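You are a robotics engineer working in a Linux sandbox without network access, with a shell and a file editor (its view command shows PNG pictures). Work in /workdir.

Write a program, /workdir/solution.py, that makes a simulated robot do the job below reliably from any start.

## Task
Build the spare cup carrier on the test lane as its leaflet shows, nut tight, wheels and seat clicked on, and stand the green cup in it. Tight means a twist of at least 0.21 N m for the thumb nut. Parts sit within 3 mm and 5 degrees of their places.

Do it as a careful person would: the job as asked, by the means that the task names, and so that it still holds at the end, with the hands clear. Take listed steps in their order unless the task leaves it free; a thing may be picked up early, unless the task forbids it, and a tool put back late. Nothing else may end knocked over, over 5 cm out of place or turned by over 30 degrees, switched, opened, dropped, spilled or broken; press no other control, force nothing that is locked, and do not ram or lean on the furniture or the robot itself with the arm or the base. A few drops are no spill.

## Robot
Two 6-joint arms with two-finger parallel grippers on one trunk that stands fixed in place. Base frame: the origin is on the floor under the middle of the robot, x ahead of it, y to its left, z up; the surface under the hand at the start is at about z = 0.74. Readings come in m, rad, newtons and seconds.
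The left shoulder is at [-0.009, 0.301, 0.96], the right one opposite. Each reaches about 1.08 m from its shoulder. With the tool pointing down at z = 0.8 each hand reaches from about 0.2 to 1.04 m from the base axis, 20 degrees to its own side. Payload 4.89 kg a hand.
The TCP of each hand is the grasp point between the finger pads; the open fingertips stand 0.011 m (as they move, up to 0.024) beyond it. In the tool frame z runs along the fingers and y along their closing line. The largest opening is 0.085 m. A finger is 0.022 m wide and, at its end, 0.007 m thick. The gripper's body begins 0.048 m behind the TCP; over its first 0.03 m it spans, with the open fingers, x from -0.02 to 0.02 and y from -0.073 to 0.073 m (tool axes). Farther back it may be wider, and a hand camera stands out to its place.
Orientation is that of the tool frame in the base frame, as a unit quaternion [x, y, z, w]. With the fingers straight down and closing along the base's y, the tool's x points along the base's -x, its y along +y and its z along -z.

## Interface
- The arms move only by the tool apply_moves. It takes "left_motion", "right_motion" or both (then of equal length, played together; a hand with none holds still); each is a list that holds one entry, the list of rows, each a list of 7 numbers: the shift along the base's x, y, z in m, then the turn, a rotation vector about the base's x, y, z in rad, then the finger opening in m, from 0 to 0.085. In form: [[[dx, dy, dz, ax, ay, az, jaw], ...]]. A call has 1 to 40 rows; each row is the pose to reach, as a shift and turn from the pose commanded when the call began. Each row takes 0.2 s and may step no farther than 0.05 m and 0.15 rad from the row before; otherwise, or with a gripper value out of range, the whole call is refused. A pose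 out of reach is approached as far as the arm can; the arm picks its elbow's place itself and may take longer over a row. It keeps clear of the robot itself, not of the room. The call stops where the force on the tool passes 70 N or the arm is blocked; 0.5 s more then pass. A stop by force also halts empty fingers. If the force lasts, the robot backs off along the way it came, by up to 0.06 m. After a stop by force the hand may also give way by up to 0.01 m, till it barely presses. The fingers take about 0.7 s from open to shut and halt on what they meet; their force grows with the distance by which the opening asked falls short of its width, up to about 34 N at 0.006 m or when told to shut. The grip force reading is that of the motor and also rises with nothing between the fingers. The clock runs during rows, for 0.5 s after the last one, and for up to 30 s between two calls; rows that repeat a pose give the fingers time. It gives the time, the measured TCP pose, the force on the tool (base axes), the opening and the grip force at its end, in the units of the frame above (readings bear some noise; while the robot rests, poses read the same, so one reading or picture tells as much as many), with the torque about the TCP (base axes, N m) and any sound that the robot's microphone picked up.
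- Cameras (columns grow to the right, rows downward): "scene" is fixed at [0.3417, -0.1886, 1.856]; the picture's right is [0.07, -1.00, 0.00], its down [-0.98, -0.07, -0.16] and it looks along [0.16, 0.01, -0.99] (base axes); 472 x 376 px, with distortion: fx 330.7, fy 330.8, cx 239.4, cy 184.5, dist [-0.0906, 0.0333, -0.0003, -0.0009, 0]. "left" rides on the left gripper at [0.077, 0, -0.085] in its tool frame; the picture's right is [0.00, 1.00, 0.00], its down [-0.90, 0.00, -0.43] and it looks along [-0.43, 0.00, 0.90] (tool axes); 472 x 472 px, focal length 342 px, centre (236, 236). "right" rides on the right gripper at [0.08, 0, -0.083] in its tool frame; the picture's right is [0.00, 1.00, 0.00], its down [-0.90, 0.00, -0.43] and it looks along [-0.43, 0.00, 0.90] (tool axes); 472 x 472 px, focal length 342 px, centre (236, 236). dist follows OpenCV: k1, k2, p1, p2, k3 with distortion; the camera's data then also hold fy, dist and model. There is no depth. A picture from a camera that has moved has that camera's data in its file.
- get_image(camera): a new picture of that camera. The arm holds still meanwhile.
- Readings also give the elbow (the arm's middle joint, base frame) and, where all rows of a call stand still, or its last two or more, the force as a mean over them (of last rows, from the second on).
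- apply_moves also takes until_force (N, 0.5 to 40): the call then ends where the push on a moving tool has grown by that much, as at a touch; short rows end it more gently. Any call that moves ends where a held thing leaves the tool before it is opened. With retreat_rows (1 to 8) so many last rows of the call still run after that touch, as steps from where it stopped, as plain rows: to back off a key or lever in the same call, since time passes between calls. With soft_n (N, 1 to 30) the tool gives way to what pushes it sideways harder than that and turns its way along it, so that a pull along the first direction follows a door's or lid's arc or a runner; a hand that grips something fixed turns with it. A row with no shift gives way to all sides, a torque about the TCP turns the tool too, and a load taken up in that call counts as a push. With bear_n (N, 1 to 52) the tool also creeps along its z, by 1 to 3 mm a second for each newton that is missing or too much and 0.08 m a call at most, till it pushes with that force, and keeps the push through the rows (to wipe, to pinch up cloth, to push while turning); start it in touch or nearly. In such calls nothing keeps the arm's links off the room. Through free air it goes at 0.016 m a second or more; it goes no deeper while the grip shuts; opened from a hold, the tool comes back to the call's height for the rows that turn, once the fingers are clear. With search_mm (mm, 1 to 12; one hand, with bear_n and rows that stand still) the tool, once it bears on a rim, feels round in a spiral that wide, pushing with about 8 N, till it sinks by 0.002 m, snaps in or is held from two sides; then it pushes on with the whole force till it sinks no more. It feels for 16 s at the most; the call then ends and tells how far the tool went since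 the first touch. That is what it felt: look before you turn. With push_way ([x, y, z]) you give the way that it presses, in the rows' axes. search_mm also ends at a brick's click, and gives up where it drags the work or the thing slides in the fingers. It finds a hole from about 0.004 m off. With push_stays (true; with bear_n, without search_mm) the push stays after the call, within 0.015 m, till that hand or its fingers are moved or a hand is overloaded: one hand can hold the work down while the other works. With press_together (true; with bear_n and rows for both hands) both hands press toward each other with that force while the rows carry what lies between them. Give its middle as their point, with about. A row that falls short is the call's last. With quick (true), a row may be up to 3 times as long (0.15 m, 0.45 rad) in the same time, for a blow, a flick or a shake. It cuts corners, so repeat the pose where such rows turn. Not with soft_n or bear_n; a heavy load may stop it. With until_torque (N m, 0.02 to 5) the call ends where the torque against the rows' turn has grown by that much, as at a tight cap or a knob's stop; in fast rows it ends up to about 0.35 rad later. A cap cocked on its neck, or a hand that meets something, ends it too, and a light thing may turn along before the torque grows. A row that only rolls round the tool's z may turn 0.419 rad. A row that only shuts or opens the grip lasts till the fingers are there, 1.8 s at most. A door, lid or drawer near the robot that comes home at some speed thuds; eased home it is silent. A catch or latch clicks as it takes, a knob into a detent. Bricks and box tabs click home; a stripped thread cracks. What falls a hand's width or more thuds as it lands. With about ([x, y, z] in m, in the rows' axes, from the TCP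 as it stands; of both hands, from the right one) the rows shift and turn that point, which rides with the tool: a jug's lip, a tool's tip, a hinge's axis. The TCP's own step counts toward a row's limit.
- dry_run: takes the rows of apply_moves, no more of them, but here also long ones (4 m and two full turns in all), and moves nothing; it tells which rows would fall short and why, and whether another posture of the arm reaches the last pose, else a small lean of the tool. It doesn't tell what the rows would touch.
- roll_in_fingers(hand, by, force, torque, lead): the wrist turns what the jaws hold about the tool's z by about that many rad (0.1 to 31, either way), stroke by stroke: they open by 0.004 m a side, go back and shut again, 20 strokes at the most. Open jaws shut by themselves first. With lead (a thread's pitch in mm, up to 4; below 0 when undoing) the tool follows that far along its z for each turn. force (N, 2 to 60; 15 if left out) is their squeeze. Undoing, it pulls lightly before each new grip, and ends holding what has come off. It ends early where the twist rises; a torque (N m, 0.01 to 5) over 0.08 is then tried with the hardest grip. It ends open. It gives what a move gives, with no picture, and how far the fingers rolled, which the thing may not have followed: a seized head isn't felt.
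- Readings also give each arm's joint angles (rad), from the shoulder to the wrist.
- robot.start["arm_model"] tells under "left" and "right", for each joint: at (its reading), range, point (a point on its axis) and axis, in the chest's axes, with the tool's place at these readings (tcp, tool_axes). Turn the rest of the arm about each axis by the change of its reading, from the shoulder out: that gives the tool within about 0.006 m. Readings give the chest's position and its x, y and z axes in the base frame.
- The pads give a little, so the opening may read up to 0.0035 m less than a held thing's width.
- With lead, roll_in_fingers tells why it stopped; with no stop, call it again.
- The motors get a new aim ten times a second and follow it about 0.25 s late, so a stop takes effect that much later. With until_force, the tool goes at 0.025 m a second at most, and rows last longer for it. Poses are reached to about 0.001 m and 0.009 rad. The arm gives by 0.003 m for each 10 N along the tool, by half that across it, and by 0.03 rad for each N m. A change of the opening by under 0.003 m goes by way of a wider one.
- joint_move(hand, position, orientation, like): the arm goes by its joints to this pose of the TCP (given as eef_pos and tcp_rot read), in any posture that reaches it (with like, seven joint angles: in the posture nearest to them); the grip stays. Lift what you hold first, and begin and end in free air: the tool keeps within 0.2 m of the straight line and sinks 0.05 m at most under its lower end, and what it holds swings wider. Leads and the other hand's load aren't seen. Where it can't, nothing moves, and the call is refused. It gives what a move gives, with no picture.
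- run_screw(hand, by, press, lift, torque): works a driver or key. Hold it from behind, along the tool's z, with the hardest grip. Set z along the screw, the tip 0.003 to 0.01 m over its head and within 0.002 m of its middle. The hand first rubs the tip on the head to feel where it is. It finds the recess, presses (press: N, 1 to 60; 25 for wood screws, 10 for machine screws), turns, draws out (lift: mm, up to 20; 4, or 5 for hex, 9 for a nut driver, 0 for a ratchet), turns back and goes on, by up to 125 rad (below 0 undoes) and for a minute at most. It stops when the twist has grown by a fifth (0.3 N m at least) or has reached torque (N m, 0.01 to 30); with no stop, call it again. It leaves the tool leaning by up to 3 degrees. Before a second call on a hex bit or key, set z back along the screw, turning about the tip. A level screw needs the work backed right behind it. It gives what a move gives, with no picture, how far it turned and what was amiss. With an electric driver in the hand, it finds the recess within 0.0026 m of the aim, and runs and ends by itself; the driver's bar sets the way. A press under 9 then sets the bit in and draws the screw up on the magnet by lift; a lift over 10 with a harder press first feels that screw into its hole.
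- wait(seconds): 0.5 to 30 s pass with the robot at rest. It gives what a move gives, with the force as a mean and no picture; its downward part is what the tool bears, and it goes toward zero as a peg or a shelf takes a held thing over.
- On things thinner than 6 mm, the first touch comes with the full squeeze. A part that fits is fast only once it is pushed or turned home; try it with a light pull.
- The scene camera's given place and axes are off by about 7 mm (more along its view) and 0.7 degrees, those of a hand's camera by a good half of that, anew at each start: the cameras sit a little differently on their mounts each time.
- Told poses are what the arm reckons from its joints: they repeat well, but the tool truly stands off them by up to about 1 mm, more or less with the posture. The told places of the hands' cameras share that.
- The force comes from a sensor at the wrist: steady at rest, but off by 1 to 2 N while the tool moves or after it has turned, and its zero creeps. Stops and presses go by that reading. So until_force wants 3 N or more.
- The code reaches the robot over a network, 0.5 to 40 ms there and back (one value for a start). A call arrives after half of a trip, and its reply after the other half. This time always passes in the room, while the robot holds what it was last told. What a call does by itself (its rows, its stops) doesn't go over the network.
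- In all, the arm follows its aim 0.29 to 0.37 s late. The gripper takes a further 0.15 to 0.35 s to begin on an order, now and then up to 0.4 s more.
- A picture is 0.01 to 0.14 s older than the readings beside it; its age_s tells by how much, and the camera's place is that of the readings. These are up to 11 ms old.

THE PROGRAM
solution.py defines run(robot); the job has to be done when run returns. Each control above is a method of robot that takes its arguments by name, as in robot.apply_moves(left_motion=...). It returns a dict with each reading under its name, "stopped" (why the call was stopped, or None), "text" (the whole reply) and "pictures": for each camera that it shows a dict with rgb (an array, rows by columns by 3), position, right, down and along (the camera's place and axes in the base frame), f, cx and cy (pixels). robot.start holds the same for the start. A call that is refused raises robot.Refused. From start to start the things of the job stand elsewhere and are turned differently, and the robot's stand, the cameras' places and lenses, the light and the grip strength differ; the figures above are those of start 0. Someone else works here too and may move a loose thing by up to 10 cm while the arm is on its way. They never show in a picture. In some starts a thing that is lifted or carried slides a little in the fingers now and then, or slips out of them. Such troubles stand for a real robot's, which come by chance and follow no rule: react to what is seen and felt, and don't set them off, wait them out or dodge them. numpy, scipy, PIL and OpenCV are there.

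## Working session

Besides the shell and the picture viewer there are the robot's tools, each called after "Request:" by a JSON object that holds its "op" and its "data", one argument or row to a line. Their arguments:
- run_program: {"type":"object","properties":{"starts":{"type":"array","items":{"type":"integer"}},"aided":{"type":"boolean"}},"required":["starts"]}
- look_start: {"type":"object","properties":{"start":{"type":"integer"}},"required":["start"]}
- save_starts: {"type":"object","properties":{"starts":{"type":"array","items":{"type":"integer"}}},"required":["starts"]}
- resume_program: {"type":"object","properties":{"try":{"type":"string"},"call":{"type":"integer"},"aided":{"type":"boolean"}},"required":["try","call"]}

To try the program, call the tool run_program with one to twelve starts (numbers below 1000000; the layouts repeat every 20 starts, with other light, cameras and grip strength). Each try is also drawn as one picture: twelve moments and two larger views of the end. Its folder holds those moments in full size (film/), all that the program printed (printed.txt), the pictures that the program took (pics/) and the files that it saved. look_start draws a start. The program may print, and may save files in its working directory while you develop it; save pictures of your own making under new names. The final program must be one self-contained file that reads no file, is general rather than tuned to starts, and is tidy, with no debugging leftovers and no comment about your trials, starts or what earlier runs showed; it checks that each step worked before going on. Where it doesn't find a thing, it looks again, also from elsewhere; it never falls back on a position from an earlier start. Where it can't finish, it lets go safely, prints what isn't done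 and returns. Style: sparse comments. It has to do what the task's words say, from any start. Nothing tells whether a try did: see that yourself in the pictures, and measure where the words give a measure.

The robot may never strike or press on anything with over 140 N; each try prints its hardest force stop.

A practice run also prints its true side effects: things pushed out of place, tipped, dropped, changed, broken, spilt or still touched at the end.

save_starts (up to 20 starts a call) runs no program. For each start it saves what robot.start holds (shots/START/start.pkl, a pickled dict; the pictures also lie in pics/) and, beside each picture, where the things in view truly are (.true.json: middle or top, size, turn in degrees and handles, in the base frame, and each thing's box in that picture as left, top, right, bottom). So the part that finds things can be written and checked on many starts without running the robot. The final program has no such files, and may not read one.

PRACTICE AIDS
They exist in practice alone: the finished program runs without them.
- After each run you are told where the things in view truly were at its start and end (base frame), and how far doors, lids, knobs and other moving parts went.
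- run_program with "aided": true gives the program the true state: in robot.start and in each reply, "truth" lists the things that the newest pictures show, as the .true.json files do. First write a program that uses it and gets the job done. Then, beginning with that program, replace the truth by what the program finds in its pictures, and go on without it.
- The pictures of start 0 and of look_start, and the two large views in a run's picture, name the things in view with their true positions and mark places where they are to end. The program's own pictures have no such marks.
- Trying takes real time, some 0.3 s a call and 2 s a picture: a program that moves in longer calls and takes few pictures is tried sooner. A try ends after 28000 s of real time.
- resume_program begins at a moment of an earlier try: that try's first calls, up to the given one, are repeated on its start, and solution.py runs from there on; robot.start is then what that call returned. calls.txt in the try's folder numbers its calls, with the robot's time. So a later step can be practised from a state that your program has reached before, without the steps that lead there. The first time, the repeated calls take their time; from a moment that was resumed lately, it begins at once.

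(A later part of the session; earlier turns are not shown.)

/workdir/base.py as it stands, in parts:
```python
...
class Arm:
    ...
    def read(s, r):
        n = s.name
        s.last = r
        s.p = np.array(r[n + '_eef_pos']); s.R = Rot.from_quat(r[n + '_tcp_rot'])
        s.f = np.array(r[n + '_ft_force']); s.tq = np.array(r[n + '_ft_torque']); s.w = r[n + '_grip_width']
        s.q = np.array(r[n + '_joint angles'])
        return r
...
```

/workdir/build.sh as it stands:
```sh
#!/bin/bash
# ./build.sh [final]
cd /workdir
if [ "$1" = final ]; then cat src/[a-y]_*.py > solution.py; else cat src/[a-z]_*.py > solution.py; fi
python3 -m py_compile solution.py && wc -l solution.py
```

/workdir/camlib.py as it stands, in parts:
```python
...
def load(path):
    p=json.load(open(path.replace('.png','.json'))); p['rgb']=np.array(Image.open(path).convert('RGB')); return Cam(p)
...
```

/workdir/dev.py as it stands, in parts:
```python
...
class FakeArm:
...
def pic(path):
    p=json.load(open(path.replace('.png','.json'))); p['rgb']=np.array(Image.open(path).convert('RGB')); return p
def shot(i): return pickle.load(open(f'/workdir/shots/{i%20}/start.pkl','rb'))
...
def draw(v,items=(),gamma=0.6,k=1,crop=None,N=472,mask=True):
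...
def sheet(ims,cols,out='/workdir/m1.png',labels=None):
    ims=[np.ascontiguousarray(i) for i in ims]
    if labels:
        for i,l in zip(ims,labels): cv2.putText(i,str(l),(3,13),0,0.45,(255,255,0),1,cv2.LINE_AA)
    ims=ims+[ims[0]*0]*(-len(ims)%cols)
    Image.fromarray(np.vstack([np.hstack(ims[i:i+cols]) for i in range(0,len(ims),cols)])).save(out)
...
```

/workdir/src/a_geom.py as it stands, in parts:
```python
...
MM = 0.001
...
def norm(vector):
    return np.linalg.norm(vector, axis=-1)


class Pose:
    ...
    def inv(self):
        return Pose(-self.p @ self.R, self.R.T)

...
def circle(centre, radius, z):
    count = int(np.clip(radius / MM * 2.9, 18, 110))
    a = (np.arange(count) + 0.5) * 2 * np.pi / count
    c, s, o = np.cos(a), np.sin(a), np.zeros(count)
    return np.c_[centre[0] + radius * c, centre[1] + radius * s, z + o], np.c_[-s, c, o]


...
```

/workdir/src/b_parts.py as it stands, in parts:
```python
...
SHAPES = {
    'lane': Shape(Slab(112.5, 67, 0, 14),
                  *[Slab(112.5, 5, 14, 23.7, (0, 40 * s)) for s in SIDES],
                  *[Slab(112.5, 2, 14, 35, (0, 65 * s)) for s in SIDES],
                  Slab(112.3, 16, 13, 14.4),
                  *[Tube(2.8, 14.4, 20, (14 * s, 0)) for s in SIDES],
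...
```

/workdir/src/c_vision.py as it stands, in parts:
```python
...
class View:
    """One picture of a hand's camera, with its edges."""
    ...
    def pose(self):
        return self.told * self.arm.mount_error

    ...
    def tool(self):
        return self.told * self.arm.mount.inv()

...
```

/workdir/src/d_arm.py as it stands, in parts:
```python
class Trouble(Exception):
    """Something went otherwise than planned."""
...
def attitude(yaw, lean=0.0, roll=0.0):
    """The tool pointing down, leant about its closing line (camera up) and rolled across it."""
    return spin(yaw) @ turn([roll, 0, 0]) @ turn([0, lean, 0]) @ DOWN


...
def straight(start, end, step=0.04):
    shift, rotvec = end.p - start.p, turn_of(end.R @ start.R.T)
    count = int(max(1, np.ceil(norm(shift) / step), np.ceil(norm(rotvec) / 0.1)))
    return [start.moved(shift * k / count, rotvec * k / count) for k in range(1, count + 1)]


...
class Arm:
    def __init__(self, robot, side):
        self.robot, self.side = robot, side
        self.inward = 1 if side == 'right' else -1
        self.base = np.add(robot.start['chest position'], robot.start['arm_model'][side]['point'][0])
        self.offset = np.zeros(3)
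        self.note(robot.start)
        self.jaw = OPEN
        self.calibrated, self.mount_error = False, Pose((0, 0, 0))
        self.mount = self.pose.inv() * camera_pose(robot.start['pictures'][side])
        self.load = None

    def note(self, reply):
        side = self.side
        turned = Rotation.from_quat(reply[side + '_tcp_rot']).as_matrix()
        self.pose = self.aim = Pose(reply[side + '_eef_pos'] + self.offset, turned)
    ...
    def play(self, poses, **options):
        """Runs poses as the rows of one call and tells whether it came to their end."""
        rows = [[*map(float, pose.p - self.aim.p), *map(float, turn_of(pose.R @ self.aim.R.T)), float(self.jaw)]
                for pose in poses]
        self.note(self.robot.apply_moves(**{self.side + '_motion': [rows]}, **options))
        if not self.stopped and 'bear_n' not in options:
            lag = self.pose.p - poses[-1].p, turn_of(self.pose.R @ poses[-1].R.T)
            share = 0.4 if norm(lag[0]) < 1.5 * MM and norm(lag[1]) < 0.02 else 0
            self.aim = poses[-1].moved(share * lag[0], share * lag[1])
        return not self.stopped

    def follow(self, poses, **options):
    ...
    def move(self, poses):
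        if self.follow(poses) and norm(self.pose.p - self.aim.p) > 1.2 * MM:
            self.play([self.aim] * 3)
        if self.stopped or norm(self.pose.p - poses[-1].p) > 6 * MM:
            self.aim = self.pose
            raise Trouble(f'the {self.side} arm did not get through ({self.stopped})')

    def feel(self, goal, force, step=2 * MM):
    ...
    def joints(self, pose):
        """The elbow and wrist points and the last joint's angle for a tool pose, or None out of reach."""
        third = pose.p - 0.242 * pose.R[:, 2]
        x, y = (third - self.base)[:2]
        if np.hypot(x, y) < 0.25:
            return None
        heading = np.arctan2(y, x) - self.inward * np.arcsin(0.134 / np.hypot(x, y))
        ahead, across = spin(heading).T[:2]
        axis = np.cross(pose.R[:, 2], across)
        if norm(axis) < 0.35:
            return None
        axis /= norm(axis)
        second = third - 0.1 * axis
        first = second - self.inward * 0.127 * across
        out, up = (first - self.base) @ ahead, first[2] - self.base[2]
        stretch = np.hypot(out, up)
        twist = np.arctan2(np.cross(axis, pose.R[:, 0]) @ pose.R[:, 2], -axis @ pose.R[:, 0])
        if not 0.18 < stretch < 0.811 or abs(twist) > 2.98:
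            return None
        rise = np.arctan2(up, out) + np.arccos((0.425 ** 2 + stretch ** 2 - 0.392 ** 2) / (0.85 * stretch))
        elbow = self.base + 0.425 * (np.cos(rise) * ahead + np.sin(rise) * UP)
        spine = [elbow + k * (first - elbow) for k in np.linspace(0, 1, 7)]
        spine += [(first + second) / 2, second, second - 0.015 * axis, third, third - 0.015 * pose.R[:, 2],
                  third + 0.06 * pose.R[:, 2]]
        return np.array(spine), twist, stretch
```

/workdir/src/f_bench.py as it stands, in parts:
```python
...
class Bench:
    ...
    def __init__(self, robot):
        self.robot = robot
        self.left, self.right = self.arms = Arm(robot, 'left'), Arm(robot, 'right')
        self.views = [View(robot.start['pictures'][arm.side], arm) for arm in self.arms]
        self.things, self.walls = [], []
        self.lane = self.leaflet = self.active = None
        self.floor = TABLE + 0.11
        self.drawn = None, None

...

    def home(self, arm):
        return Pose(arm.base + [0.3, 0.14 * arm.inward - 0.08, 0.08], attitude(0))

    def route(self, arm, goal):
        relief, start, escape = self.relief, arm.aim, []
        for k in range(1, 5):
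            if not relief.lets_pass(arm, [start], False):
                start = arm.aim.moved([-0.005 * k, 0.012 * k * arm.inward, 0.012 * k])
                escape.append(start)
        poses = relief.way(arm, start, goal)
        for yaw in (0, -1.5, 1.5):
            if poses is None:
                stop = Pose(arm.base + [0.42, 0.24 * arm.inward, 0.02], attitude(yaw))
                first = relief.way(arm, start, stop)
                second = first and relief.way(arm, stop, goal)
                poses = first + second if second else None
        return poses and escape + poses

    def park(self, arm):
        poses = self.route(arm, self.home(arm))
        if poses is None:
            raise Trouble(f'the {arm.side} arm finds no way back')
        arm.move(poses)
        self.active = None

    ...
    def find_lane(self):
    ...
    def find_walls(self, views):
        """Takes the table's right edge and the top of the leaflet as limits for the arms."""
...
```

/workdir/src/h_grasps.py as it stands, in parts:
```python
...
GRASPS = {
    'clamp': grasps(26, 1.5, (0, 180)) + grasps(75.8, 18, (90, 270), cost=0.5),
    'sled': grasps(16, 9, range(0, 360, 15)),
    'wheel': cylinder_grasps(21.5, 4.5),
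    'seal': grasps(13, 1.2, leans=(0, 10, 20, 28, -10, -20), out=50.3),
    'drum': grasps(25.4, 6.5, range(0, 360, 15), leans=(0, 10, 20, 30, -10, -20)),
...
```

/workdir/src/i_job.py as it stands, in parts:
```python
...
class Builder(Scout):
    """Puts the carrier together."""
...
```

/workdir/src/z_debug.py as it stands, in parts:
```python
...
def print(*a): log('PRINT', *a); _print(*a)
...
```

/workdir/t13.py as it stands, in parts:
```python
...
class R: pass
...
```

```bash
cd /workdir && python3 - <<'E'
s=open('src/d_arm.py').read()
s=s.replace("""        self.load = None

""","""        self.load = None
        self.home = Pose(self.base + [0.29, 0.08 * self.inward - 0.04, 0.1], attitude(0))
        self.keep_off = np.zeros((0, 3))

""",1)
s=s.replace("""        if not self.stopped and 'bear_n' not in options:""","""        if 'out of reach' in self.text:
            self.stopped = self.stopped or 'out of reach'
        if not self.stopped and 'bear_n' not in options:""")
s=s.replace("""        if self.follow(poses) and norm(self.pose.p - self.aim.p) > 1.2 * MM:
            self.play([self.aim] * 3)
        if self.stopped or norm(self.pose.p - poses[-1].p) > 6 * MM:
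            self.aim = self.pose
            raise Trouble(f'the {self.side} arm did not get through ({self.stopped})')
""","""        goal = poses[-1]
        if self.follow(poses) and norm(self.pose.p - goal.p) > 1.2 * MM:
            if self.play([self.aim] * 3) and norm(self.pose.p - goal.p) > 1.2 * MM:
                self.aim = self.pose
                self.follow(straight(self.aim, goal))
        if self.stopped or norm(self.pose.p - goal.p) > 5 * MM:
            self.aim = self.pose
            raise Trouble(f'the {self.side} arm did not get through ({self.stopped})')
""")
s=s.replace("""                  third + 0.06 * pose.R[:, 2]]
        return np.array(spine), twist, stretch""","""                  third + 0.06 * pose.R[:, 2]]
        if (norm(self.keep_off[:, None] - [*spine, pose([0, 0, -0.06]), pose(self.mount.p)]) < 0.14).any():
            return None
        return np.array(spine), twist, stretch""")
open('src/d_arm.py','w').write(s)
s=open('src/f_bench.py').read()
s=s.replace("""        self.lane = self.leaflet = self.active = None
""","""        for arm, other in (self.arms, self.arms[::-1]):
            hand = other.home([(0, 0, -0.06), (0, 0, -0.12), other.mount.p])
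            arm.keep_off = np.vstack([other.joints(other.home)[0], hand])
        self.lane = self.leaflet = None
        self.active = self.right
""")
a=s.index("    def home(self"); b=s.index("    def route")
s=s[:a]+s[b:]
s=s.replace("self.home(arm)","arm.home")
open('src/f_bench.py','w').write(s)
E
./build.sh; cat > t15.py <<'E'
from t13 import *
for i in range(20):
    r=R(); r.start=shot(i); B=Builder(r); B.find_lane(); B.find_walls(B.views[1:2])
    print(i,[ (len(B.route(a,a.home) or [])) for a in B.arms],len(B.walls),end='; ')
E
python3 t15.py; python3 t13.py 0 2 4 9 13
```

```text
1355 solution.py
0 [12, 2] 1; 1 [10, 4] 1; 2 [11, 5] 1; 3 [12, 5] 1; 4 [12, 3] 1; 5 [8, 8] 1; 6 [10, 2] 1; 7 [9, 6] 1; 8 [10, 6] 1; 9 [13, 2] 1; 10 [9, 5] 1; 11 [10, 6] 1; 12 [10, 3] 1; 13 [10, 2] 1; 14 [11, 2] 1; 15 [12, 3] 1; 16 [11, 3] 1; 17 [9, 5] 1; 18 [10, 3] 1; 19 [10, 3] 1; 0 [ 0.582 -0.09 ] wheel:r20/0.6 slug:r0/0.5 slug:r0/0.5 cup:r7/0.6 3
2 [ 0.832 -0.09 ] sled:r10/0.4 wheel:r10/0.4 seal:r10/0.4 drum:l10/0.6 nut:NONE[ 0.06 -0.4 ] weight:r10/0.5 slug:r0/0.5 slug:r0/0.5 cup:r21/1.2 3
4 [ 0.582 -0.14 ] clamp:r30/2.0 slug:r0/0.5 slug:r0/0.5 cup:r7/0.6 4
9 [ 0.682 -0.19 ] clamp:r20/1.2 nut:NONE[-0.08 -0.02] slug:r0/0.5 slug:r0/0.5 cup:r7/0.6 3
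13 [ 0.682 -0.14 ] wheel:r30/1.1 weight:r10/0.5 slug:r0/0.5 slug:l0/1.2 cup:r7/0.6 6
```

Request:
{"op": "run_program", "data": {
  "starts": [0],
  "aided": true
}}

```text
start 0: the program ran to its end; ended at 819 s after 449 calls; force stops 0; side effects: none; picture: runs/013_start0/film.png
truly, at the start (base frame, m): belt clamp middle [0.518, -0.436, 0.761], turned 54.0 degrees; carrier sled middle [0.383, 0.128, 0.761], turned -124.0 degrees; drum seal middle [0.723, -0.013, 0.752], turned -83.0 degrees; carrier drum middle [0.74, 0.245, 0.759], turned -139.0 degrees; ballast weight middle [0.496, -0.137, 0.751], turned -125.0 degrees; sensor slug middle [0.595, -0.409, 0.753], turned 137.0 degrees; ballast weight middle [0.43, -0.435, 0.751], turned 8.0 degrees; sensor slug middle [0.359, -0.475, 0.753], turned 48.0 degrees; test cup middle [0.704, -0.361, 0.793], turned 147.0 degrees; guide wheel middle [0.866, -0.394, 0.747], turned -52.0 degrees; guide wheel middle [0.392, -0.042, 0.747], turned 163.0 degrees; guide wheel middle [0.713, -0.475, 0.747], turned 23.0 degrees; guide wheel middle [0.819, -0.353, 0.747], turned -7.0 degrees; thumb nut middle [0.445, -0.27, 0.747], turned 50.0 degrees; cup seat middle [0.712, -0.187, 0.754], turned 93.0 degrees; seal rest middle [0.723, -0.013, 0.745], turned -83.0 degrees
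truly, at the end (base frame, m): belt clamp middle [0.582, -0.09, 0.776], turned 89.0 degrees; carrier sled middle [0.582, -0.091, 0.785], turned -91.0 degrees; carrier drum middle [0.582, -0.091, 0.795], turned -91.0 degrees; ballast weight middle [0.582, -0.123, 0.791], turned -36.0 degrees; sensor slug middle [0.543, -0.091, 0.793], turned 174.0 degrees; test cup middle [0.582, -0.091, 0.872], turned 175.0 degrees; guide wheel middle [0.633, -0.032, 0.779], turned -23.0 degrees; guide wheel middle [0.533, -0.03, 0.779], turned 155.0 degrees; guide wheel middle [0.631, -0.152, 0.779], turned 52.0 degrees; guide wheel middle [0.531, -0.15, 0.779], turned 6.0 degrees; thumb nut middle [0.582, -0.091, 0.801], turned 45.0 degrees; cup seat middle [0.582, -0.091, 0.823], turned 102.0 degrees; orange valve cap middle [0.512, 0.42, 0.756], turned 90.0 degrees; yellow valve cap middle [0.512, 0.48, 0.756], turned 90.0 degrees; red valve cap middle [0.512, 0.54, 0.756], turned 90.0 degrees; pilot lens middle [0.607, 0.42, 0.751], turned 90.0 degrees
the fingers met something on their way down to the wheel
the fingers met something on their way down to the wheel
the fingers met something on their way down to the wheel
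the fingers met something on their way down to the wheel
calls 449 sim 819 cpu 79
```

```bash
cd /workdir; cut -c1-200 runs/013_start0/log.txt
```

```text
[52 p26 93s] STEP clamp
[56 p28 128s]   measure lane 2 0.70 d [-0.2  -0.23  0.2 ] rot [-0.11  0.11 -0.06] lane [0. 0. 0.] 0.0
[56 p28 128s] pick clamp right lean 10 cost 0.33 [ 519. -436.  739.]
[58 p29 132s]   measure clamp 1 0.47 d [-0.19  0.27  0.01] rot [-0.    0.01  0.04] lane [-346.01   64.97   -2.35] -36.2
[60 p30 134s]   measure clamp 2 0.64 d [-0.05 -0.14 -0.37] rot [-0.    0.   -0.01] lane [-346.15   65.02   -2.71] -36.2
[66 p31 144s]   hold clamp 0.57 d [-0.25 -0.56 -0.23] rot [ 0.17 -0.2   0.01] w 26.0/26.0
[68 p31 148s]    short 13 d [0.39 0.42 2.37] rot [ 0.23 -0.12  0.19] [582. -87. 777.] [ 0.41  0.63  0.    1.72  2.29  1.73 -1.16] ["right joints allow a turn about the tool's z of: [4.189, -1.745]"]
[68 p31 148s]   lower gap -1.6 free [-0.9 -1.3  5.5]
[69 p31 150s]    short 1 d [0.29 0.42 2.37] rot [ 0.23 -0.12  0.19] [582. -87. 777.] [ 0.41  0.63  0.    1.72  2.29  1.73 -1.16] ["right joints allow a turn about the tool's z of: [4.189, -1.745]"]
[74 p33 153s]   measure clamp 2 0.54 d [-0.75 -0.05 -0.46] rot [-0.    0.03 -0.12] lane [ 0.49  0.3  12.3 ] 0.1
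[74 p33 153s] STEP sled
[78 p35 159s]   measure clamp 2 0.58 d [-0.19 -0.26  0.65] rot [-0.08 -0.05  0.02] lane [ 0.23  0.49 12.95] 0.1
[78 p35 159s] pick sled right lean 0 cost 0.07 [383. 128. 739.]
[80 p36 161s]   measure sled 1 0.50 d [0.43 0.12 0.08] rot [ 0.   -0.01  0.02] lane [218.51 197.97  -1.02] -34.4
[82 p37 162s]   measure sled 2 0.42 d [0.   0.12 0.48] rot [ 0.03  0.02 -0.02] lane [218.63 197.98  -0.54] -34.4
[88 p38 172s]   hold sled 0.42 d [ 0.19 -0.34  0.16] rot [ 0.45 -0.11 -0.01] w 16.0/16.0
[90 p38 178s]   lower gap 0.7 touch [-0.1  0.3  0.4]
[96 p40 184s]   measure sled 2 0.46 d [-0.27 -0.74  0.28] rot [-0.06  0.04 -0.24] lane [-0.15  0.55 23.93] -0.3
[96 p40 184s] STEP wheel
[100 p42 189s]   measure sled 2 0.43 d [0.61 0.37 0.02] rot [0.2  0.19 0.13] lane [ 0.21 -0.07 23.96] -0.2
[100 p42 189s] pick wheel right lean 0 cost 0.00 [392. -43. 740.]
[102 p43 192s]   measure wheel 1 0.51 d [ 0.56  1.08 -0.08] rot [ 0. -0. -0.] lane [ 48.71 189.23  -0.95] 
[104 p44 193s]   measure wheel 2 0.28 d [ 0.01 -0.11 -0.68] rot [0. 0. 0.] lane [ 48.6  189.21  -1.63] 
[110 p45 200s]   hold wheel 0.27 d [-0.27 -0.03  0.  ] rot [ 0.08 -0.27  0.  ] w 22.0/22.0
[112 p45 204s]    !! heard: snap
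[112 p45 204s]   lower gap -0.6 touch [ 0.4 -0.1  0.7]
[118 p47 210s]   measure wheel 2 0.31 d [ 0.44 -0.64 -0.67] rot [ 0.02  0.01 -0.  ] lane [59.6  49.52 29.49] 
[118 p47 210s] STEP wheel
[122 p49 213s]   measure sled 2 0.32 d [-0.87 -1.48  1.12] rot [0.21 0.05 0.29] lane [-1.27  0.81 25.07] 0.1
[122 p49 213s] pick wheel right lean 0 cost 0.00 [ 867. -393.  740.]
[124 p50 219s]   measure wheel 1 0.65 d [-0.51  0.14  0.15] rot [-0.   -0.01 -0.  ] lane [-304.55 -283.03   -0.2 ] 
[126 p51 221s]   measure wheel 2 0.53 d [-0.16  0.13 -0.14] rot [-0.01 -0.01 -0.  ] lane [-304.42 -282.86   -0.34] 
[132 p52 231s]   hold wheel 0.24 d [-0.26 -0.29  0.03] rot [ 0.18 -0.18  0.  ] w 21.3/21.3
[134 p52 235s]    !! heard: snap
[134 p52 235s]   lower gap -0.8 touch [0.6 0.3 0.8]
[140 p54 240s]   measure wheel 2 0.30 d [ 0.75  0.46 -1.09] rot [-0.    0.01  0.  ] lane [ 59.62 -49.66  30.39] 
[140 p54 240s] STEP wheel
[144 p56 243s]   measure sled 2 0.44 d [-0.23  0.28 -0.62] rot [-0.46  0.23  0.08] lane [-0.99  1.04 24.45] 0.2
[144 p56 243s] pick wheel right lean 0 cost 0.03 [ 819. -352.  740.]
[146 p57 247s]   measure wheel 1 0.41 d [-0.37 -0.02  0.16] rot [-0. -0.  0.] lane [-263.29 -235.84   -0.39] 
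[148 p58 249s]   measure wheel 2 0.42 d [-0.3  -0.02  0.28] rot [ 0.   -0.01  0.  ] lane [-263.31 -235.54   -0.12] 
[154 p59 259s]   hold wheel 0.49 d [ 0.2  -0.35  0.07] rot [-0.03 -0.27  0.  ] w 21.3/21.3
[156 p59 263s]    !! heard: snap
[156 p59 263s]   lower gap -0.6 touch [ 0.3 -0.2  0.3]
[162 p61 268s]   measure wheel 2 0.31 d [-0.39  0.73  0.05] rot [-0.01  0.01  0.  ] lane [-60.62  51.04  31.11] 
[162 p61 268s] STEP wheel
[166 p63 272s]   measure sled 2 0.37 d [-0.04  0.39 -1.  ] rot [ 0.09 -0.12  0.02] lane [-0.59  1.08 23.45] 0.2
[166 p63 272s] pick wheel right lean 20 cost 0.61 [ 714. -475.  740.]
[168 p64 276s]   measure wheel 1 0.67 d [-0.78  0.15 -0.12] rot [ 0. -0.  0.] lane [-385.26 -129.3    -1.07] 
[170 p65 278s]   measure wheel 2 0.39 d [ 0.07 -0.05  0.01] rot [-0.01  0.   -0.  ] lane [-385.31 -129.37   -1.06] 
[173 p65 282s] PRINT the fingers met something on their way down to the wheel
[182 p69 294s]   measure sled 2 0.37 d [ 0.14 -0.11  0.16] rot [ 0.1  -0.03  0.  ] lane [-0.7   0.93 23.61] 0.2
[182 p69 294s] pick wheel right lean 20 cost 0.61 [ 713. -475.  740.]
[184 p70 297s]   measure wheel 1 0.72 d [-0.31 -0.11 -0.12] rot [ 0. -0.  0.] lane [-385.46 -129.44   -0.82] 
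[186 p71 300s]   measure wheel 2 0.40 d [-0.01 -0.07 -0.06] rot [-0.  0. -0.] lane [-385.53 -129.43   -0.88] 
[189 p71 303s] PRINT the fingers met something on their way down to the wheel
[197 p75 315s]   measure sled 2 0.36 d [-0.03 -0.1  -0.23] rot [-0.16 -0.12 -0.02] lane [-0.8   0.96 23.38] 0.2
[197 p75 315s] pick wheel right lean 20 cost 0.61 [ 713. -474.  740.]
[199 p76 319s]   measure wheel 1 0.69 d [-0.09  0.12 -0.11] rot [-0. -0. -0.] lane [-385.08 -129.48   -0.81] 
[201 p77 321s]   measure wheel 2 0.40 d [-0.22 -0.12  0.11] rot [-0. -0.  0.] lane [-385.2  -129.26   -0.71] 
[204 p77 325s] PRINT the fingers met something on their way down to the wheel
[212 p81 335s]   measure sled 2 0.37 d [ 0.1   0.12 -0.02] rot [ 0.06 -0.04 -0.07] lane [-0.69  0.87 23.36] 0.1
[212 p81 335s] pick wheel right lean 20 cost 0.61 [ 713. -474.  740.]
[214 p82 339s]   measure wheel 1 0.69 d [-0.62 -0.25 -0.12] rot [ 0. -0.  0.] lane [-385.53 -129.09   -0.72] 
[216 p83 342s]   measure wheel 2 0.32 d [ 0.22 -0.03  0.12] rot [-0. -0.  0.] lane [-385.56 -129.31   -0.6 ] 
[219 p83 345s] PRINT the fingers met something on their way down to the wheel
[227 p87 356s]   measure sled 2 0.35 d [-0.09  0.23 -0.1 ] rot [ 0.06 -0.03  0.06] lane [-0.46  0.96 23.26] 0.1
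[227 p87 356s] pick wheel right lean 20 cost 0.61 [ 713. -475.  740.]
[229 p88 360s]   measure wheel 1 0.71 d [-0.25  0.06 -0.14] rot [ 0. -0.  0.] lane [-385.28 -129.5    -0.79] 
[231 p89 363s]   measure wheel 2 0.38 d [-0.21 -0.08 -0.21] rot [-0.  0. -0.] lane [-385.36 -129.29   -1.  ] 
[237 p90 372s]   hold wheel 0.38 d [-0.1  -0.42  0.1 ] rot [-0.28 -0.44 -0.1 ] w 21.3/21.3
[239 p90 376s]    !! heard: snap
[239 p90 376s]   lower gap 0.5 touch [-0.5  0.   0.7]
[245 p92 382s]   measure wheel 2 0.60 d [-0.6  -0.05  0.02] rot [ 0.02  0.01 -0.  ] lane [-60.25 -48.76  31.  ] 
[245 p92 382s] STEP seal
[249 p94 390s]   measure sled 2 0.40 d [0.12 0.51 0.53] rot [ 0.23  0.25 -0.  ] lane [ 0.05  0.84 23.79] 0.1
[249 p94 390s] pick seal right lean 20 cost 0.58 [723. -12. 749.]
[251 p95 392s]   measure seal 1 0.74 d [ 0.14 -0.16 -0.13] rot [ 0.    0.01 -0.  ] lane [  76.96 -141.48    9.03] 
[253 p96 394s]   measure seal 2 0.71 d [ 0.1   0.12 -0.16] rot [-0.    0.03 -0.  ] lane [  77.08 -141.58    8.87] 
[259 p97 401s]   hold seal 0.71 d [-0.24 -0.76 -0.08] rot [-0.02  0.4  -0.01] w 11.6/11.6
[261 p97 407s]   lower gap 1.8 touch [-0.1  0.   1.3]
[267 p99 412s]   measure seal 2 0.55 d [-0.19 -0.16 -2.45] rot [ 0.02  0.15 -0.08] lane [ 0.14  0.43 29.86] 
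[267 p99 412s] STEP drum
[272 p101 421s]   measure sled 2 0.47 d [-0.51 -0.21  0.69] rot [ 0.04 -0.18  0.08] lane [-0.16  1.35 24.48] 0.2
[272 p101 421s] pick drum left lean 0 cost 0.08 [740. 246. 739.]
[274 p102 424s]   measure drum 1 0.48 d [-0.11 -0.22  0.21] rot [-0.01  0.02  0.09] lane [ 334.43 -159.03    0.35] -49.4
[276 p103 426s]   measure drum 2 0.50 d [-0.05  0.24 -0.11] rot [-0.08  0.03  0.09] lane [ 334.67 -158.98    0.24] -49.3
[282 p104 435s]   hold drum 0.50 d [-0.85  0.42 -0.18] rot [ 0.19 -0.31 -0.27] w 24.9/24.9
[284 p104 441s]   lower gap -0.2 touch [-0.5 -1.   0.6]
[290 p106 447s]   measure drum 2 0.51 d [-0.16  0.63 -0.06] rot [-0.1  -0.18 -0.06] lane [-0.06  0.85 35.9 ] 0.5
[290 p106 447s] STEP nut
[294 p108 450s]   measure sled 2 0.50 d [-0.33 -0.16  0.21] rot [ 0.08 -0.07 -0.23] lane [-0.32  1.68 24.69] -0.0
[294 p108 450s] pick nut left lean 0 cost 0.00 [ 445. -270.  739.]
[297 p109 454s]   measure nut 1 0.48 d [-1.19  0.78 -0.12] rot [0. 0. 0.] lane [-178.85  138.53   -1.59] 
[299 p110 456s]   measure nut 2 0.24 d [ 0.02 -0.19  0.18] rot [ 0.  0. -0.] lane [-179.04  138.51   -1.42] 
[305 p111 464s]   hold nut 0.52 d [-0.54  0.1   0.1 ] rot [0.02 0.03 0.  ] w 27.2/27.2
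[307 p111 468s]   lower gap -0.8 touch [-0.2  0.4  1.3]
[308 p111 533s]    roll 18.326 0.8256 None
[309 p111 595s]    roll 15.708 0.8223 None
[310 p111 630s]    !! roll_in_fingers the twist at the wrist rose to the torque asked for
[310 p111 630s]    roll 4.032 0.8223 the twist at the wrist rose to the torque asked for
[315 p113 635s]   measure nut 2 0.33 d [ 1.06 -0.75 -0.94] rot [0.01 0.   0.  ] lane [-1.25  0.58 54.16] 
[315 p113 635s] STEP weight
[319 p115 638s]   measure clamp 2 0.57 d [ 0.17 -0.15  0.39] rot [-0.    0.02 -1.02] lane [ 0.08  0.32 13.34] -0.9
[319 p115 638s] pick weight left lean 0 cost 0.11 [ 496. -137.  739.]
[321 p116 642s]   measure weight 1 0.78 d [-0.49  0.2   0.03] rot [-0.    0.01 -0.  ] lane [-47.01  87.01  -1.09] 
[323 p117 644s]   measure weight 2 0.31 d [ 0.03  0.19 -0.05] rot [0. 0. 0.] lane [-46.82  86.98  -1.14] 
[329 p118 654s]   hold weight 0.53 d [-0.09  0.21  0.09] rot [-0.8   0.35 -0.  ] w 24.9/24.9
[331 p118 660s]   lower gap 0.4 touch [ 0.5 -0.6  0.7]
[337 p120 665s]   measure weight 2 0.58 d [0.06 1.3  0.67] rot [-0.02  0.01 -0.  ] lane [-31.95   0.49  40.13] 
[337 p120 665s] STEP weight
[342 p122 674s]   measure clamp 2 0.57 d [ 0.72 -0.45 -0.64] rot [-0.02  0.02  0.18] lane [-0.37 -0.4  12.7 ] -0.8
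[342 p122 674s] pick weight right lean 0 cost 0.05 [ 430. -435.  740.]
[344 p123 678s]   measure weight 1 0.47 d [-0.27  0.61 -0.13] rot [ 0.01 -0.    0.  ] lane [-344.43  153.09   -1.6 ] 
[346 p124 679s]   measure weight 2 0.55 d [ 0.03 -0.18 -0.94] rot [0.01 0.   0.  ] lane [-344.6   153.06   -2.55] 
[352 p125 688s]   hold weight 0.63 d [-0.19 -0.29 -0.01] rot [-0.07 -0.79  0.  ] w 24.9/24.9
[354 p125 694s]   lower gap 0.5 touch [-0.1 -0.1  0. ]
[360 p127 700s]   measure weight 2 0.51 d [-0.88  0.35 -0.04] rot [-0.03  0.01  0.01] lane [32.79 -0.24 39.15] 
[360 p127 700s] STEP slug
[364 p129 705s]   measure drum 2 0.53 d [ 0.88 -1.11 -0.25] rot [-0.05 -0.13 -0.28] lane [-1.17 -0.03 35.65] 0.2
[364 p129 705s] pick slug right lean 0 cost 0.46 [ 596. -409.  740.]
[366 p130 709s]   measure slug 1 0.43 d [-0.3   0.11  0.  ] rot [-0.01 -0.   -0.  ] lane [-319.11  -12.51   -1.24] 
[368 p131 711s]   measure slug 2 0.58 d [-0.01 -0.36 -0.46] rot [-0.01 -0.01 -0.  ] lane [-319.46  -12.5    -1.7 ] 
[374 p132 721s]   hold slug 0.33 d [ 0.32 -0.36  0.05] rot [-0.09 -0.58 -0.  ] w 13.7/13.7
[376 p132 726s]    short 19 d [0.12 0.66 3.43] rot [-0.18 -0.17  0.01] [549. -90. 812.] [0.36 0.49 0.   1.87 2.35 1.57 0.24] ["right joints allow a turn about the tool's z of: [2.793, -3.142]"]
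[376 p132 726s]   lower gap -0.6 free [-1.6  0.6  7.2]
[377 p132 728s]    short 1 d [0.12 0.66 3.53] rot [-0.18 -0.17  0.01] [549. -90. 812.] [0.36 0.48 0.   1.87 2.35 1.57 0.24] ["right joints allow a turn about the tool's z of: [2.793, -3.142]"]
[382 p134 732s]   measure slug 2 0.38 d [-0.69 -0.3   0.51] rot [0.02 0.   0.  ] lane [-1.07 39.06 39.52] 
[382 p134 732s] STEP slug
[386 p136 735s]   measure drum 2 0.35 d [-0.43 -0.22 -0.13] rot [-0.06  0.1  -0.02] lane [-1.39  0.4  35.52] 0.2
[386 p136 735s] pick slug right lean 0 cost 0.47 [ 359. -476.  740.]
[388 p137 739s]   measure slug 1 0.41 d [-0.29  1.14  0.01] rot [-0.  0.  0.] lane [-384.13  224.34   -1.48] 
[390 p138 740s]   measure slug 2 0.30 d [-0.14 -0.27 -0.22] rot [-0.01  0.    0.  ] lane [-384.4   224.47   -1.7 ] 
[396 p139 750s]   hold slug 0.27 d [ 0.95 -0.09  0.1 ] rot [-0.07 -0.64  0.  ] w 14.1/14.1
[398 p139 756s]   lower gap 0.0 touch [-0.4 -0.4  0.8]
[404 p141 761s]   measure slug 2 0.55 d [-0.4  -0.35  0.56] rot [ 0.02  0.01 -0.  ] lane [ -1.7  -37.37  40.47] 
[404 p141 761s] STEP seat
[408 p143 764s]   measure drum 2 0.55 d [-0.23 -0.03 -0.02] rot [ 0.15 -0.04  0.75] lane [-1.41  0.63 35.5 ] 1.0
[408 p143 764s] pick seat right lean 0 cost 0.00 [ 713. -187.  740.]
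[410 p144 767s]   measure seat 1 0.55 d [-1.25 -0.36 -0.1 ] rot [-0.01 -0.02 -0.  ] lane [ -97.93 -129.4    -0.46] 
[412 p145 769s]   measure seat 2 0.46 d [0.15 0.05 0.17] rot [-0.02 -0.03 -0.  ] lane [ -97.88 -129.55   -0.28] 
[418 p146 777s]   hold seat 0.42 d [0.56 0.39 0.09] rot [-0.47  0.15 -0.  ] w 15.6/15.6
[420 p146 782s]    !! heard: snap
[420 p146 782s]   lower gap -0.5 touch [0.5 0.5 0.4]
[426 p148 787s]   measure seat 2 0.43 d [-0.44 -0.36  0.54] rot [-0.01  0.08  0.04] lane [-1.43  0.94 68.32] 
[426 p148 787s] STEP cup
[430 p150 791s]   measure seat 2 0.38 d [ 0.44  0.1  -0.11] rot [-0.04 -0.04 -0.02] lane [-1.33  0.5  68.22] 
[430 p150 791s] pick cup right lean 7 cost 0.61 [ 705. -361.  741.]
[432 p151 794s]   measure cup 1 0.39 d [-2.44  3.25  0.04] rot [0.16 0.14 0.58] lane [-268.64 -119.04    0.33] 
[434 p152 796s]   measure cup 2 0.32 d [-0.55  0.35  0.02] rot [0.22 0.07 0.5 ] lane [-268.29 -118.5     0.36] 
[440 p153 805s]   hold cup 0.38 d [-0.07  1.23 -1.05] rot [-0.61 -0.61  0.08] w 5.1/5.1
[442 p153 810s]   lower gap 2.0 touch [0.6 0.5 0.9]
[448 p155 816s]   measure cup 2 0.45 d [-0.66  0.2   1.64] rot [-0.2  -0.09 -0.06] lane [-0.98  1.37 81.41] 
```

View /workdir/runs/013_start0/film.png

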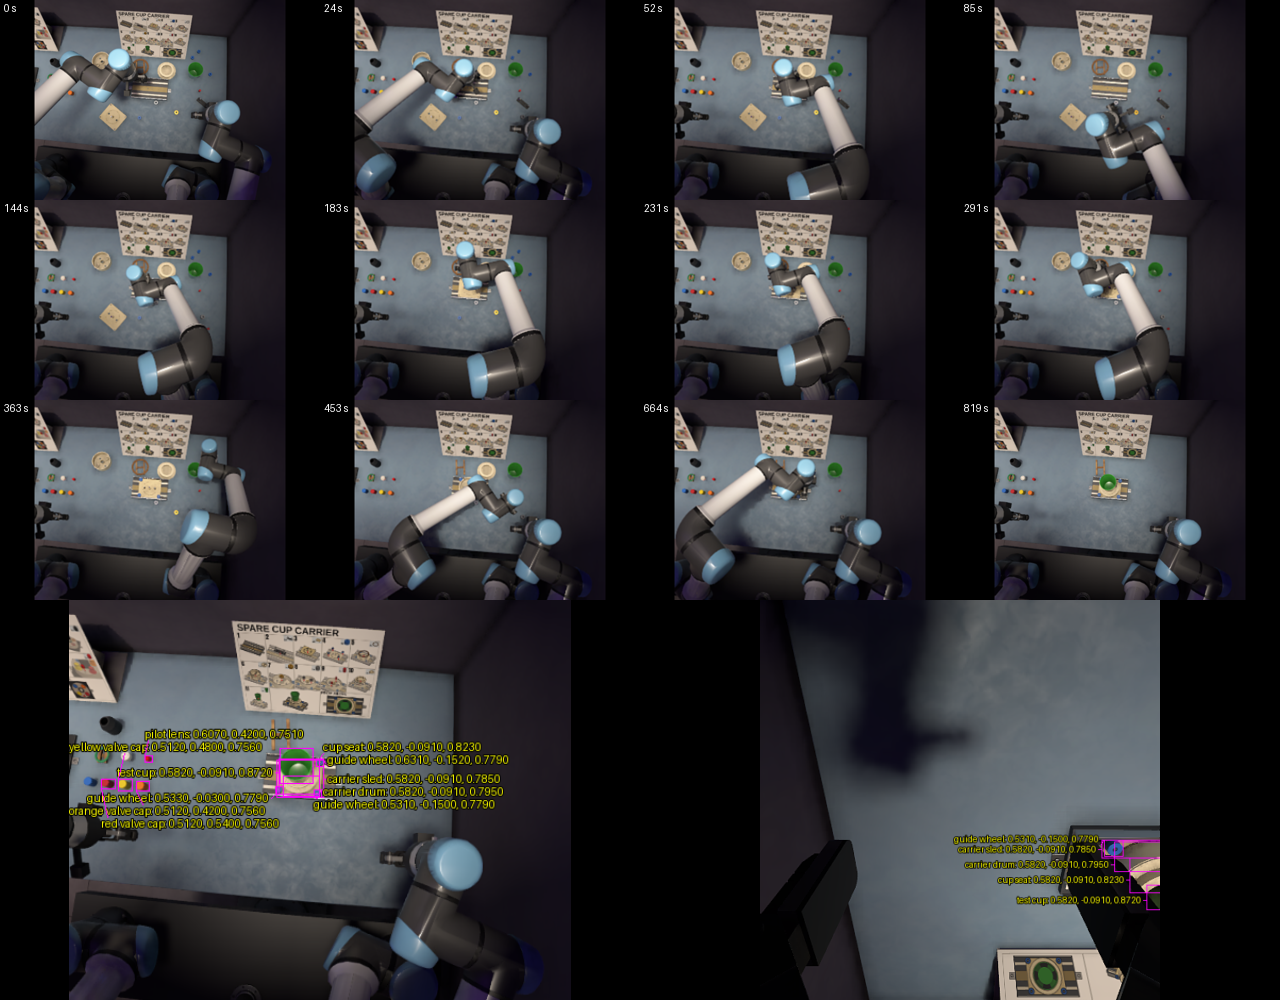

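```bash
cd /workdir && ls -la --time-style=full-iso runs/013_start0 runs/012_start0/log.txt | head -12; sed -n 168,175p runs/013_start0/calls.txt; cat >> dev.py <<'E'
class Run:
    def __init__(s,d):
        s.d=d; s.m=m=pickle.load(open(d+'/meta.pkl','rb')); s.arms={}; s.cache={}
        for side,(p,R,ep,eR,o) in m['arms'].items():
            a=FakeArm.__new__(FakeArm); a.mount=Pose(p,R); a.mount_error=Pose(ep,eR); a.calibrated=True; a.side=side; a.offset=o; a.load=None; s.arms[side]=a
        s.files=[f for f in sorted(glob.glob(d+'/pics/*.png'),key=lambda f:(int(f.split('/')[-1].split('_')[0]),f)) if 'scene' not in f]
        s.lane=Pose(*m['lane'])
        s.recs=[(tag,kind,ns,Pose(*p),[(k,Pose(*q)) for k,q in oth]) for tag,kind,ns,p,oth in m['recs']]
    def view(s,n):
        if n not in s.cache:
            if len(s.cache)>12: s.cache.clear()
            _,side,w,tr=s.m['views'][n]; s.arms[side].width=w; v=s.cache[n]=View(pic(s.files[n]),s.arms[side]); v.n=n; v.truth=tr
        return s.cache[n]
def near(kind,pose,oth): return [(SHAPES[k],q) for k,q in oth if k!='rest' and norm(q.p-pose.p)<SHAPES[k].reach+SHAPES[kind].reach+0.08]
E
cat > show.py <<'E'
from dev import *
# show.py run kind|n1,n2 [tag]
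R=Run('runs/'+sys.argv[1]); ims=[]; lab=[]
sel=sys.argv[2]; crop=len(sys.argv)<4 or sys.argv[3]!='full'
if sel[0].isdigit():
    for n in map(int,sel.split(',')):
        rs=[r for r in R.recs if n in r[2]]; v=R.view(n)
        b=[(SHAPES[rs[-1][1]],rs[-1][3])] if rs else []
        ims.append(draw(v,b,crop=b[0] if b and crop else None,N=314) if b and crop else draw(v,b)); lab.append(n)
    if len({i.shape for i in ims})>1: ims=[cv2.resize(i,(400,400)) for i in ims]
else:
    seen=set()
    for tag,kind,ns,p,oth in R.recs[::-1]:
        if kind in sel.split(','):
            for n in ns[::-1]:
                if (n,kind) not in seen: seen.add((n,kind)); ims.insert(0,draw(R.view(n),[(SHAPES[kind],p)],crop=(SHAPES[kind],p),N=300)); lab.insert(0,f'{n} {tag}')
    ims=ims[:20]
sheet(ims,min(len(ims),5 if ims[0].shape[0]<400 else 3),labels=lab)
E
python3 show.py 013_start0 43,44,45,46,47,50,51,52,53,54,64,65,109,110,111,112,113,116,117,118
```

```text
-rw-r--r-- 1 agent agent 1391 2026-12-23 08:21:32.560205634 +0000 runs/012_start0/log.txt

runs/013_start0:
total 1576
drwxr-xr-x  4 agent agent    4096 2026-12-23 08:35:30.777602718 +0000 .
drwxr-xr-x 21 agent agent    4096 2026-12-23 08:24:13.013633155 +0000 ..
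-rw-r--r--  1 agent agent   10317 1970-01-01 00:00:00.000000000 +0000 calls.txt
drwxr-xr-x  2 agent agent    4096 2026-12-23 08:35:30.681602722 +0000 film
-rw-r--r--  1 agent agent 1098838 1970-01-01 00:00:00.000000000 +0000 film.png
-rw-r--r--  1 agent agent   13455 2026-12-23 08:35:09.040749128 +0000 log.txt
-rw-r--r--  1 agent agent  384206 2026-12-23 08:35:09.045603693 +0000 meta.pkl
drwxr-xr-x  2 agent agent   12288 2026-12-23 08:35:07.506364010 +0000 pics
168 276.1 s get_image
169 278.4 s apply_moves
170 278.4 s get_image
171 279.3 s apply_moves
172 281.2 s apply_moves
173 282.2 s apply_moves
174 284.2 s apply_moves
175 284.2 s get_image
```

View /workdir/m1.png

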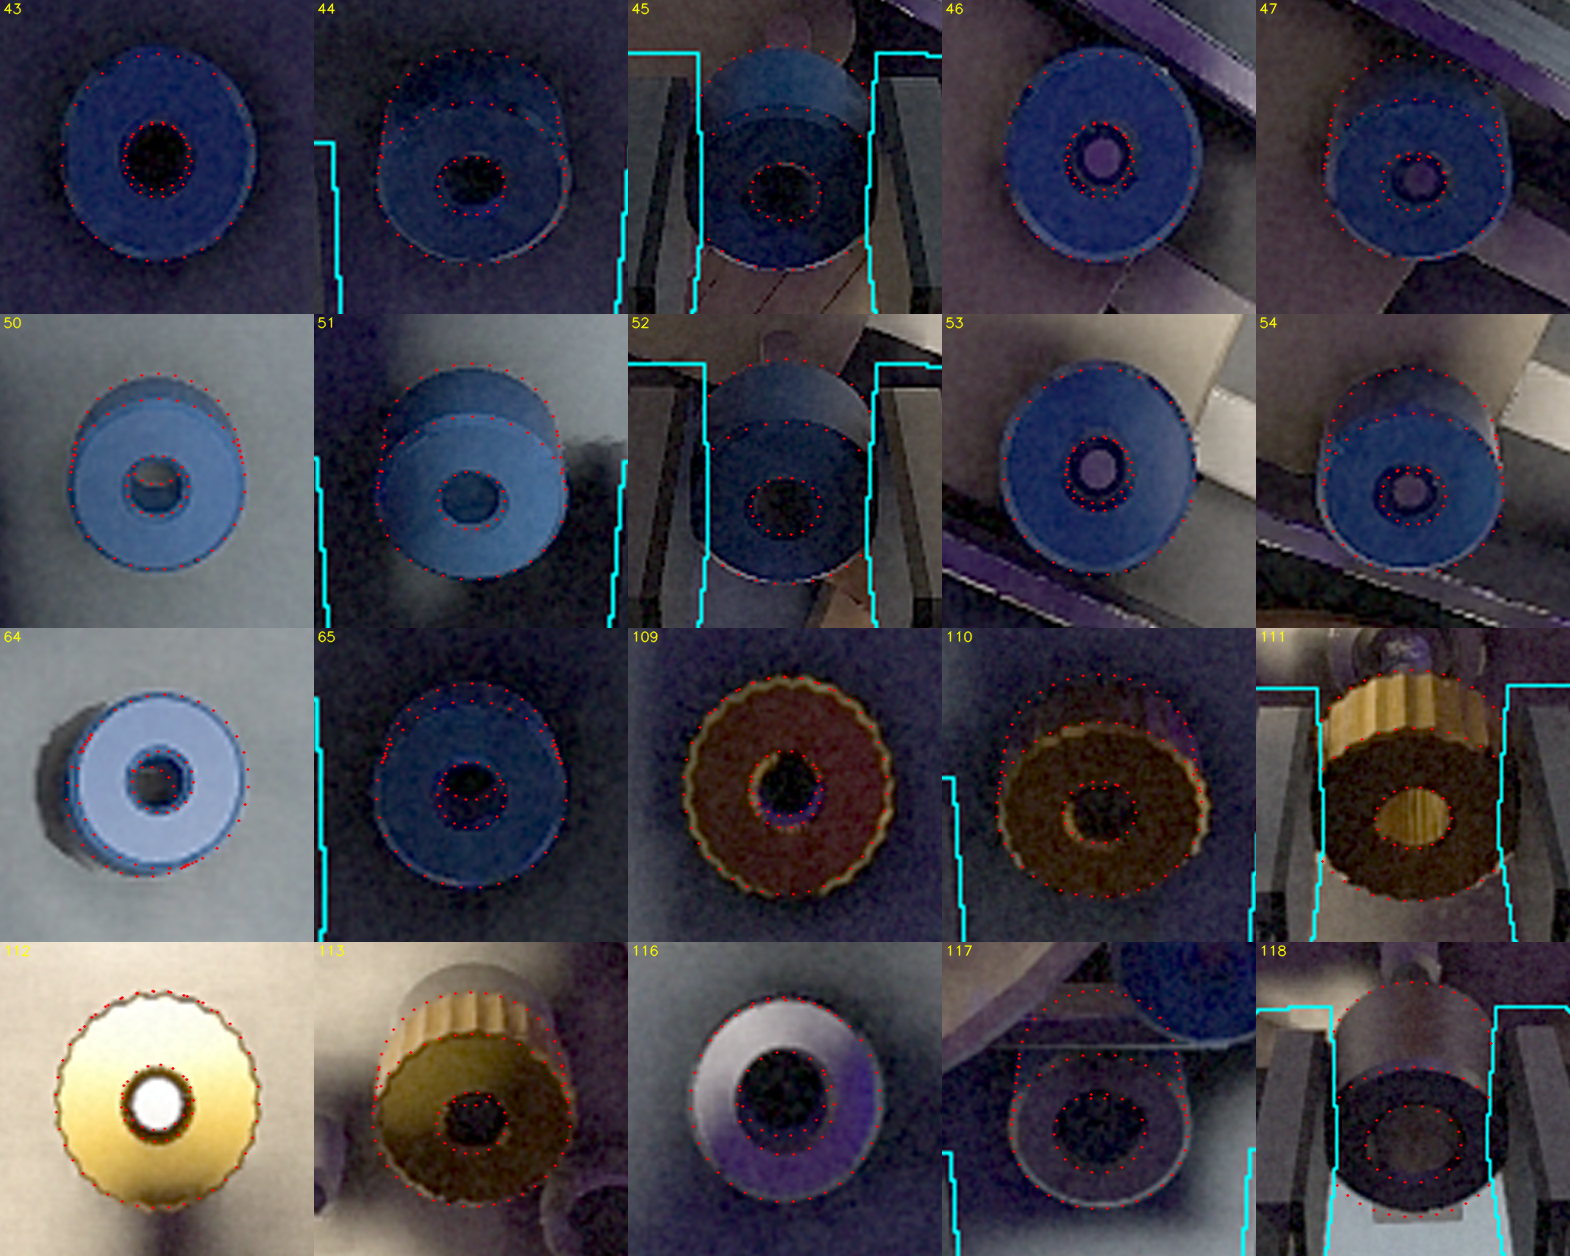

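```bash
cd /workdir && cat > t16.py <<'E'
from dev import *
R=Run('runs/013_start0')
tag,kind,ns,p,oth=[r for r in R.recs if r[2]==[64,65]][0]
v=R.view(65); tool=v.tool; cup=[q for k,q in oth if k=='cup'][0]
print(tool.p,tool.R[:,2],tool.R[:,0])
g=[g for g in GRASPS['wheel'] if abs(180-np.degrees(g.pose.tilt)-20)<1][0]
low=Pose([*tool.p[:2],p.p[2]+g.pose.p[2]],tool.R)
rim=low.inv()(cup(circle((0,0),0.0442,0.106)[0]))/MM
print(rim[np.argsort(np.hypot(rim[:,0],rim[:,1]))[:20:3]].round())
for n in (26,65,69,73,77,81,85,89,151):
    print(n,[t['centre'] for t in R.m['views'][n][3] if t['name']=='test cup'])
E
python3 t16.py
```

```text
[ 0.7134 -0.4702  0.8006] [-0.1302 -0.3186 -0.9389] [-0.3614 -0.8665  0.3442]
[[ -33.   23.  -93.]
 [ -30.   27.  -92.]
 [ -38.   17.  -95.]
 [ -27.   33.  -91.]
 [ -43.   13.  -97.]
 [ -24.   41.  -90.]
 [ -50.    9. -100.]]
26 [[0.704, -0.361, 0.793]]
65 [[0.704, -0.361, 0.793]]
69 [[0.704, -0.36, 0.793]]
73 [[0.704, -0.36, 0.793]]
77 [[0.704, -0.36, 0.793]]
81 [[0.704, -0.36, 0.793]]
85 [[0.703, -0.359, 0.793]]
89 [[0.703, -0.359, 0.793]]
151 [[0.701, -0.357, 0.793]]
```

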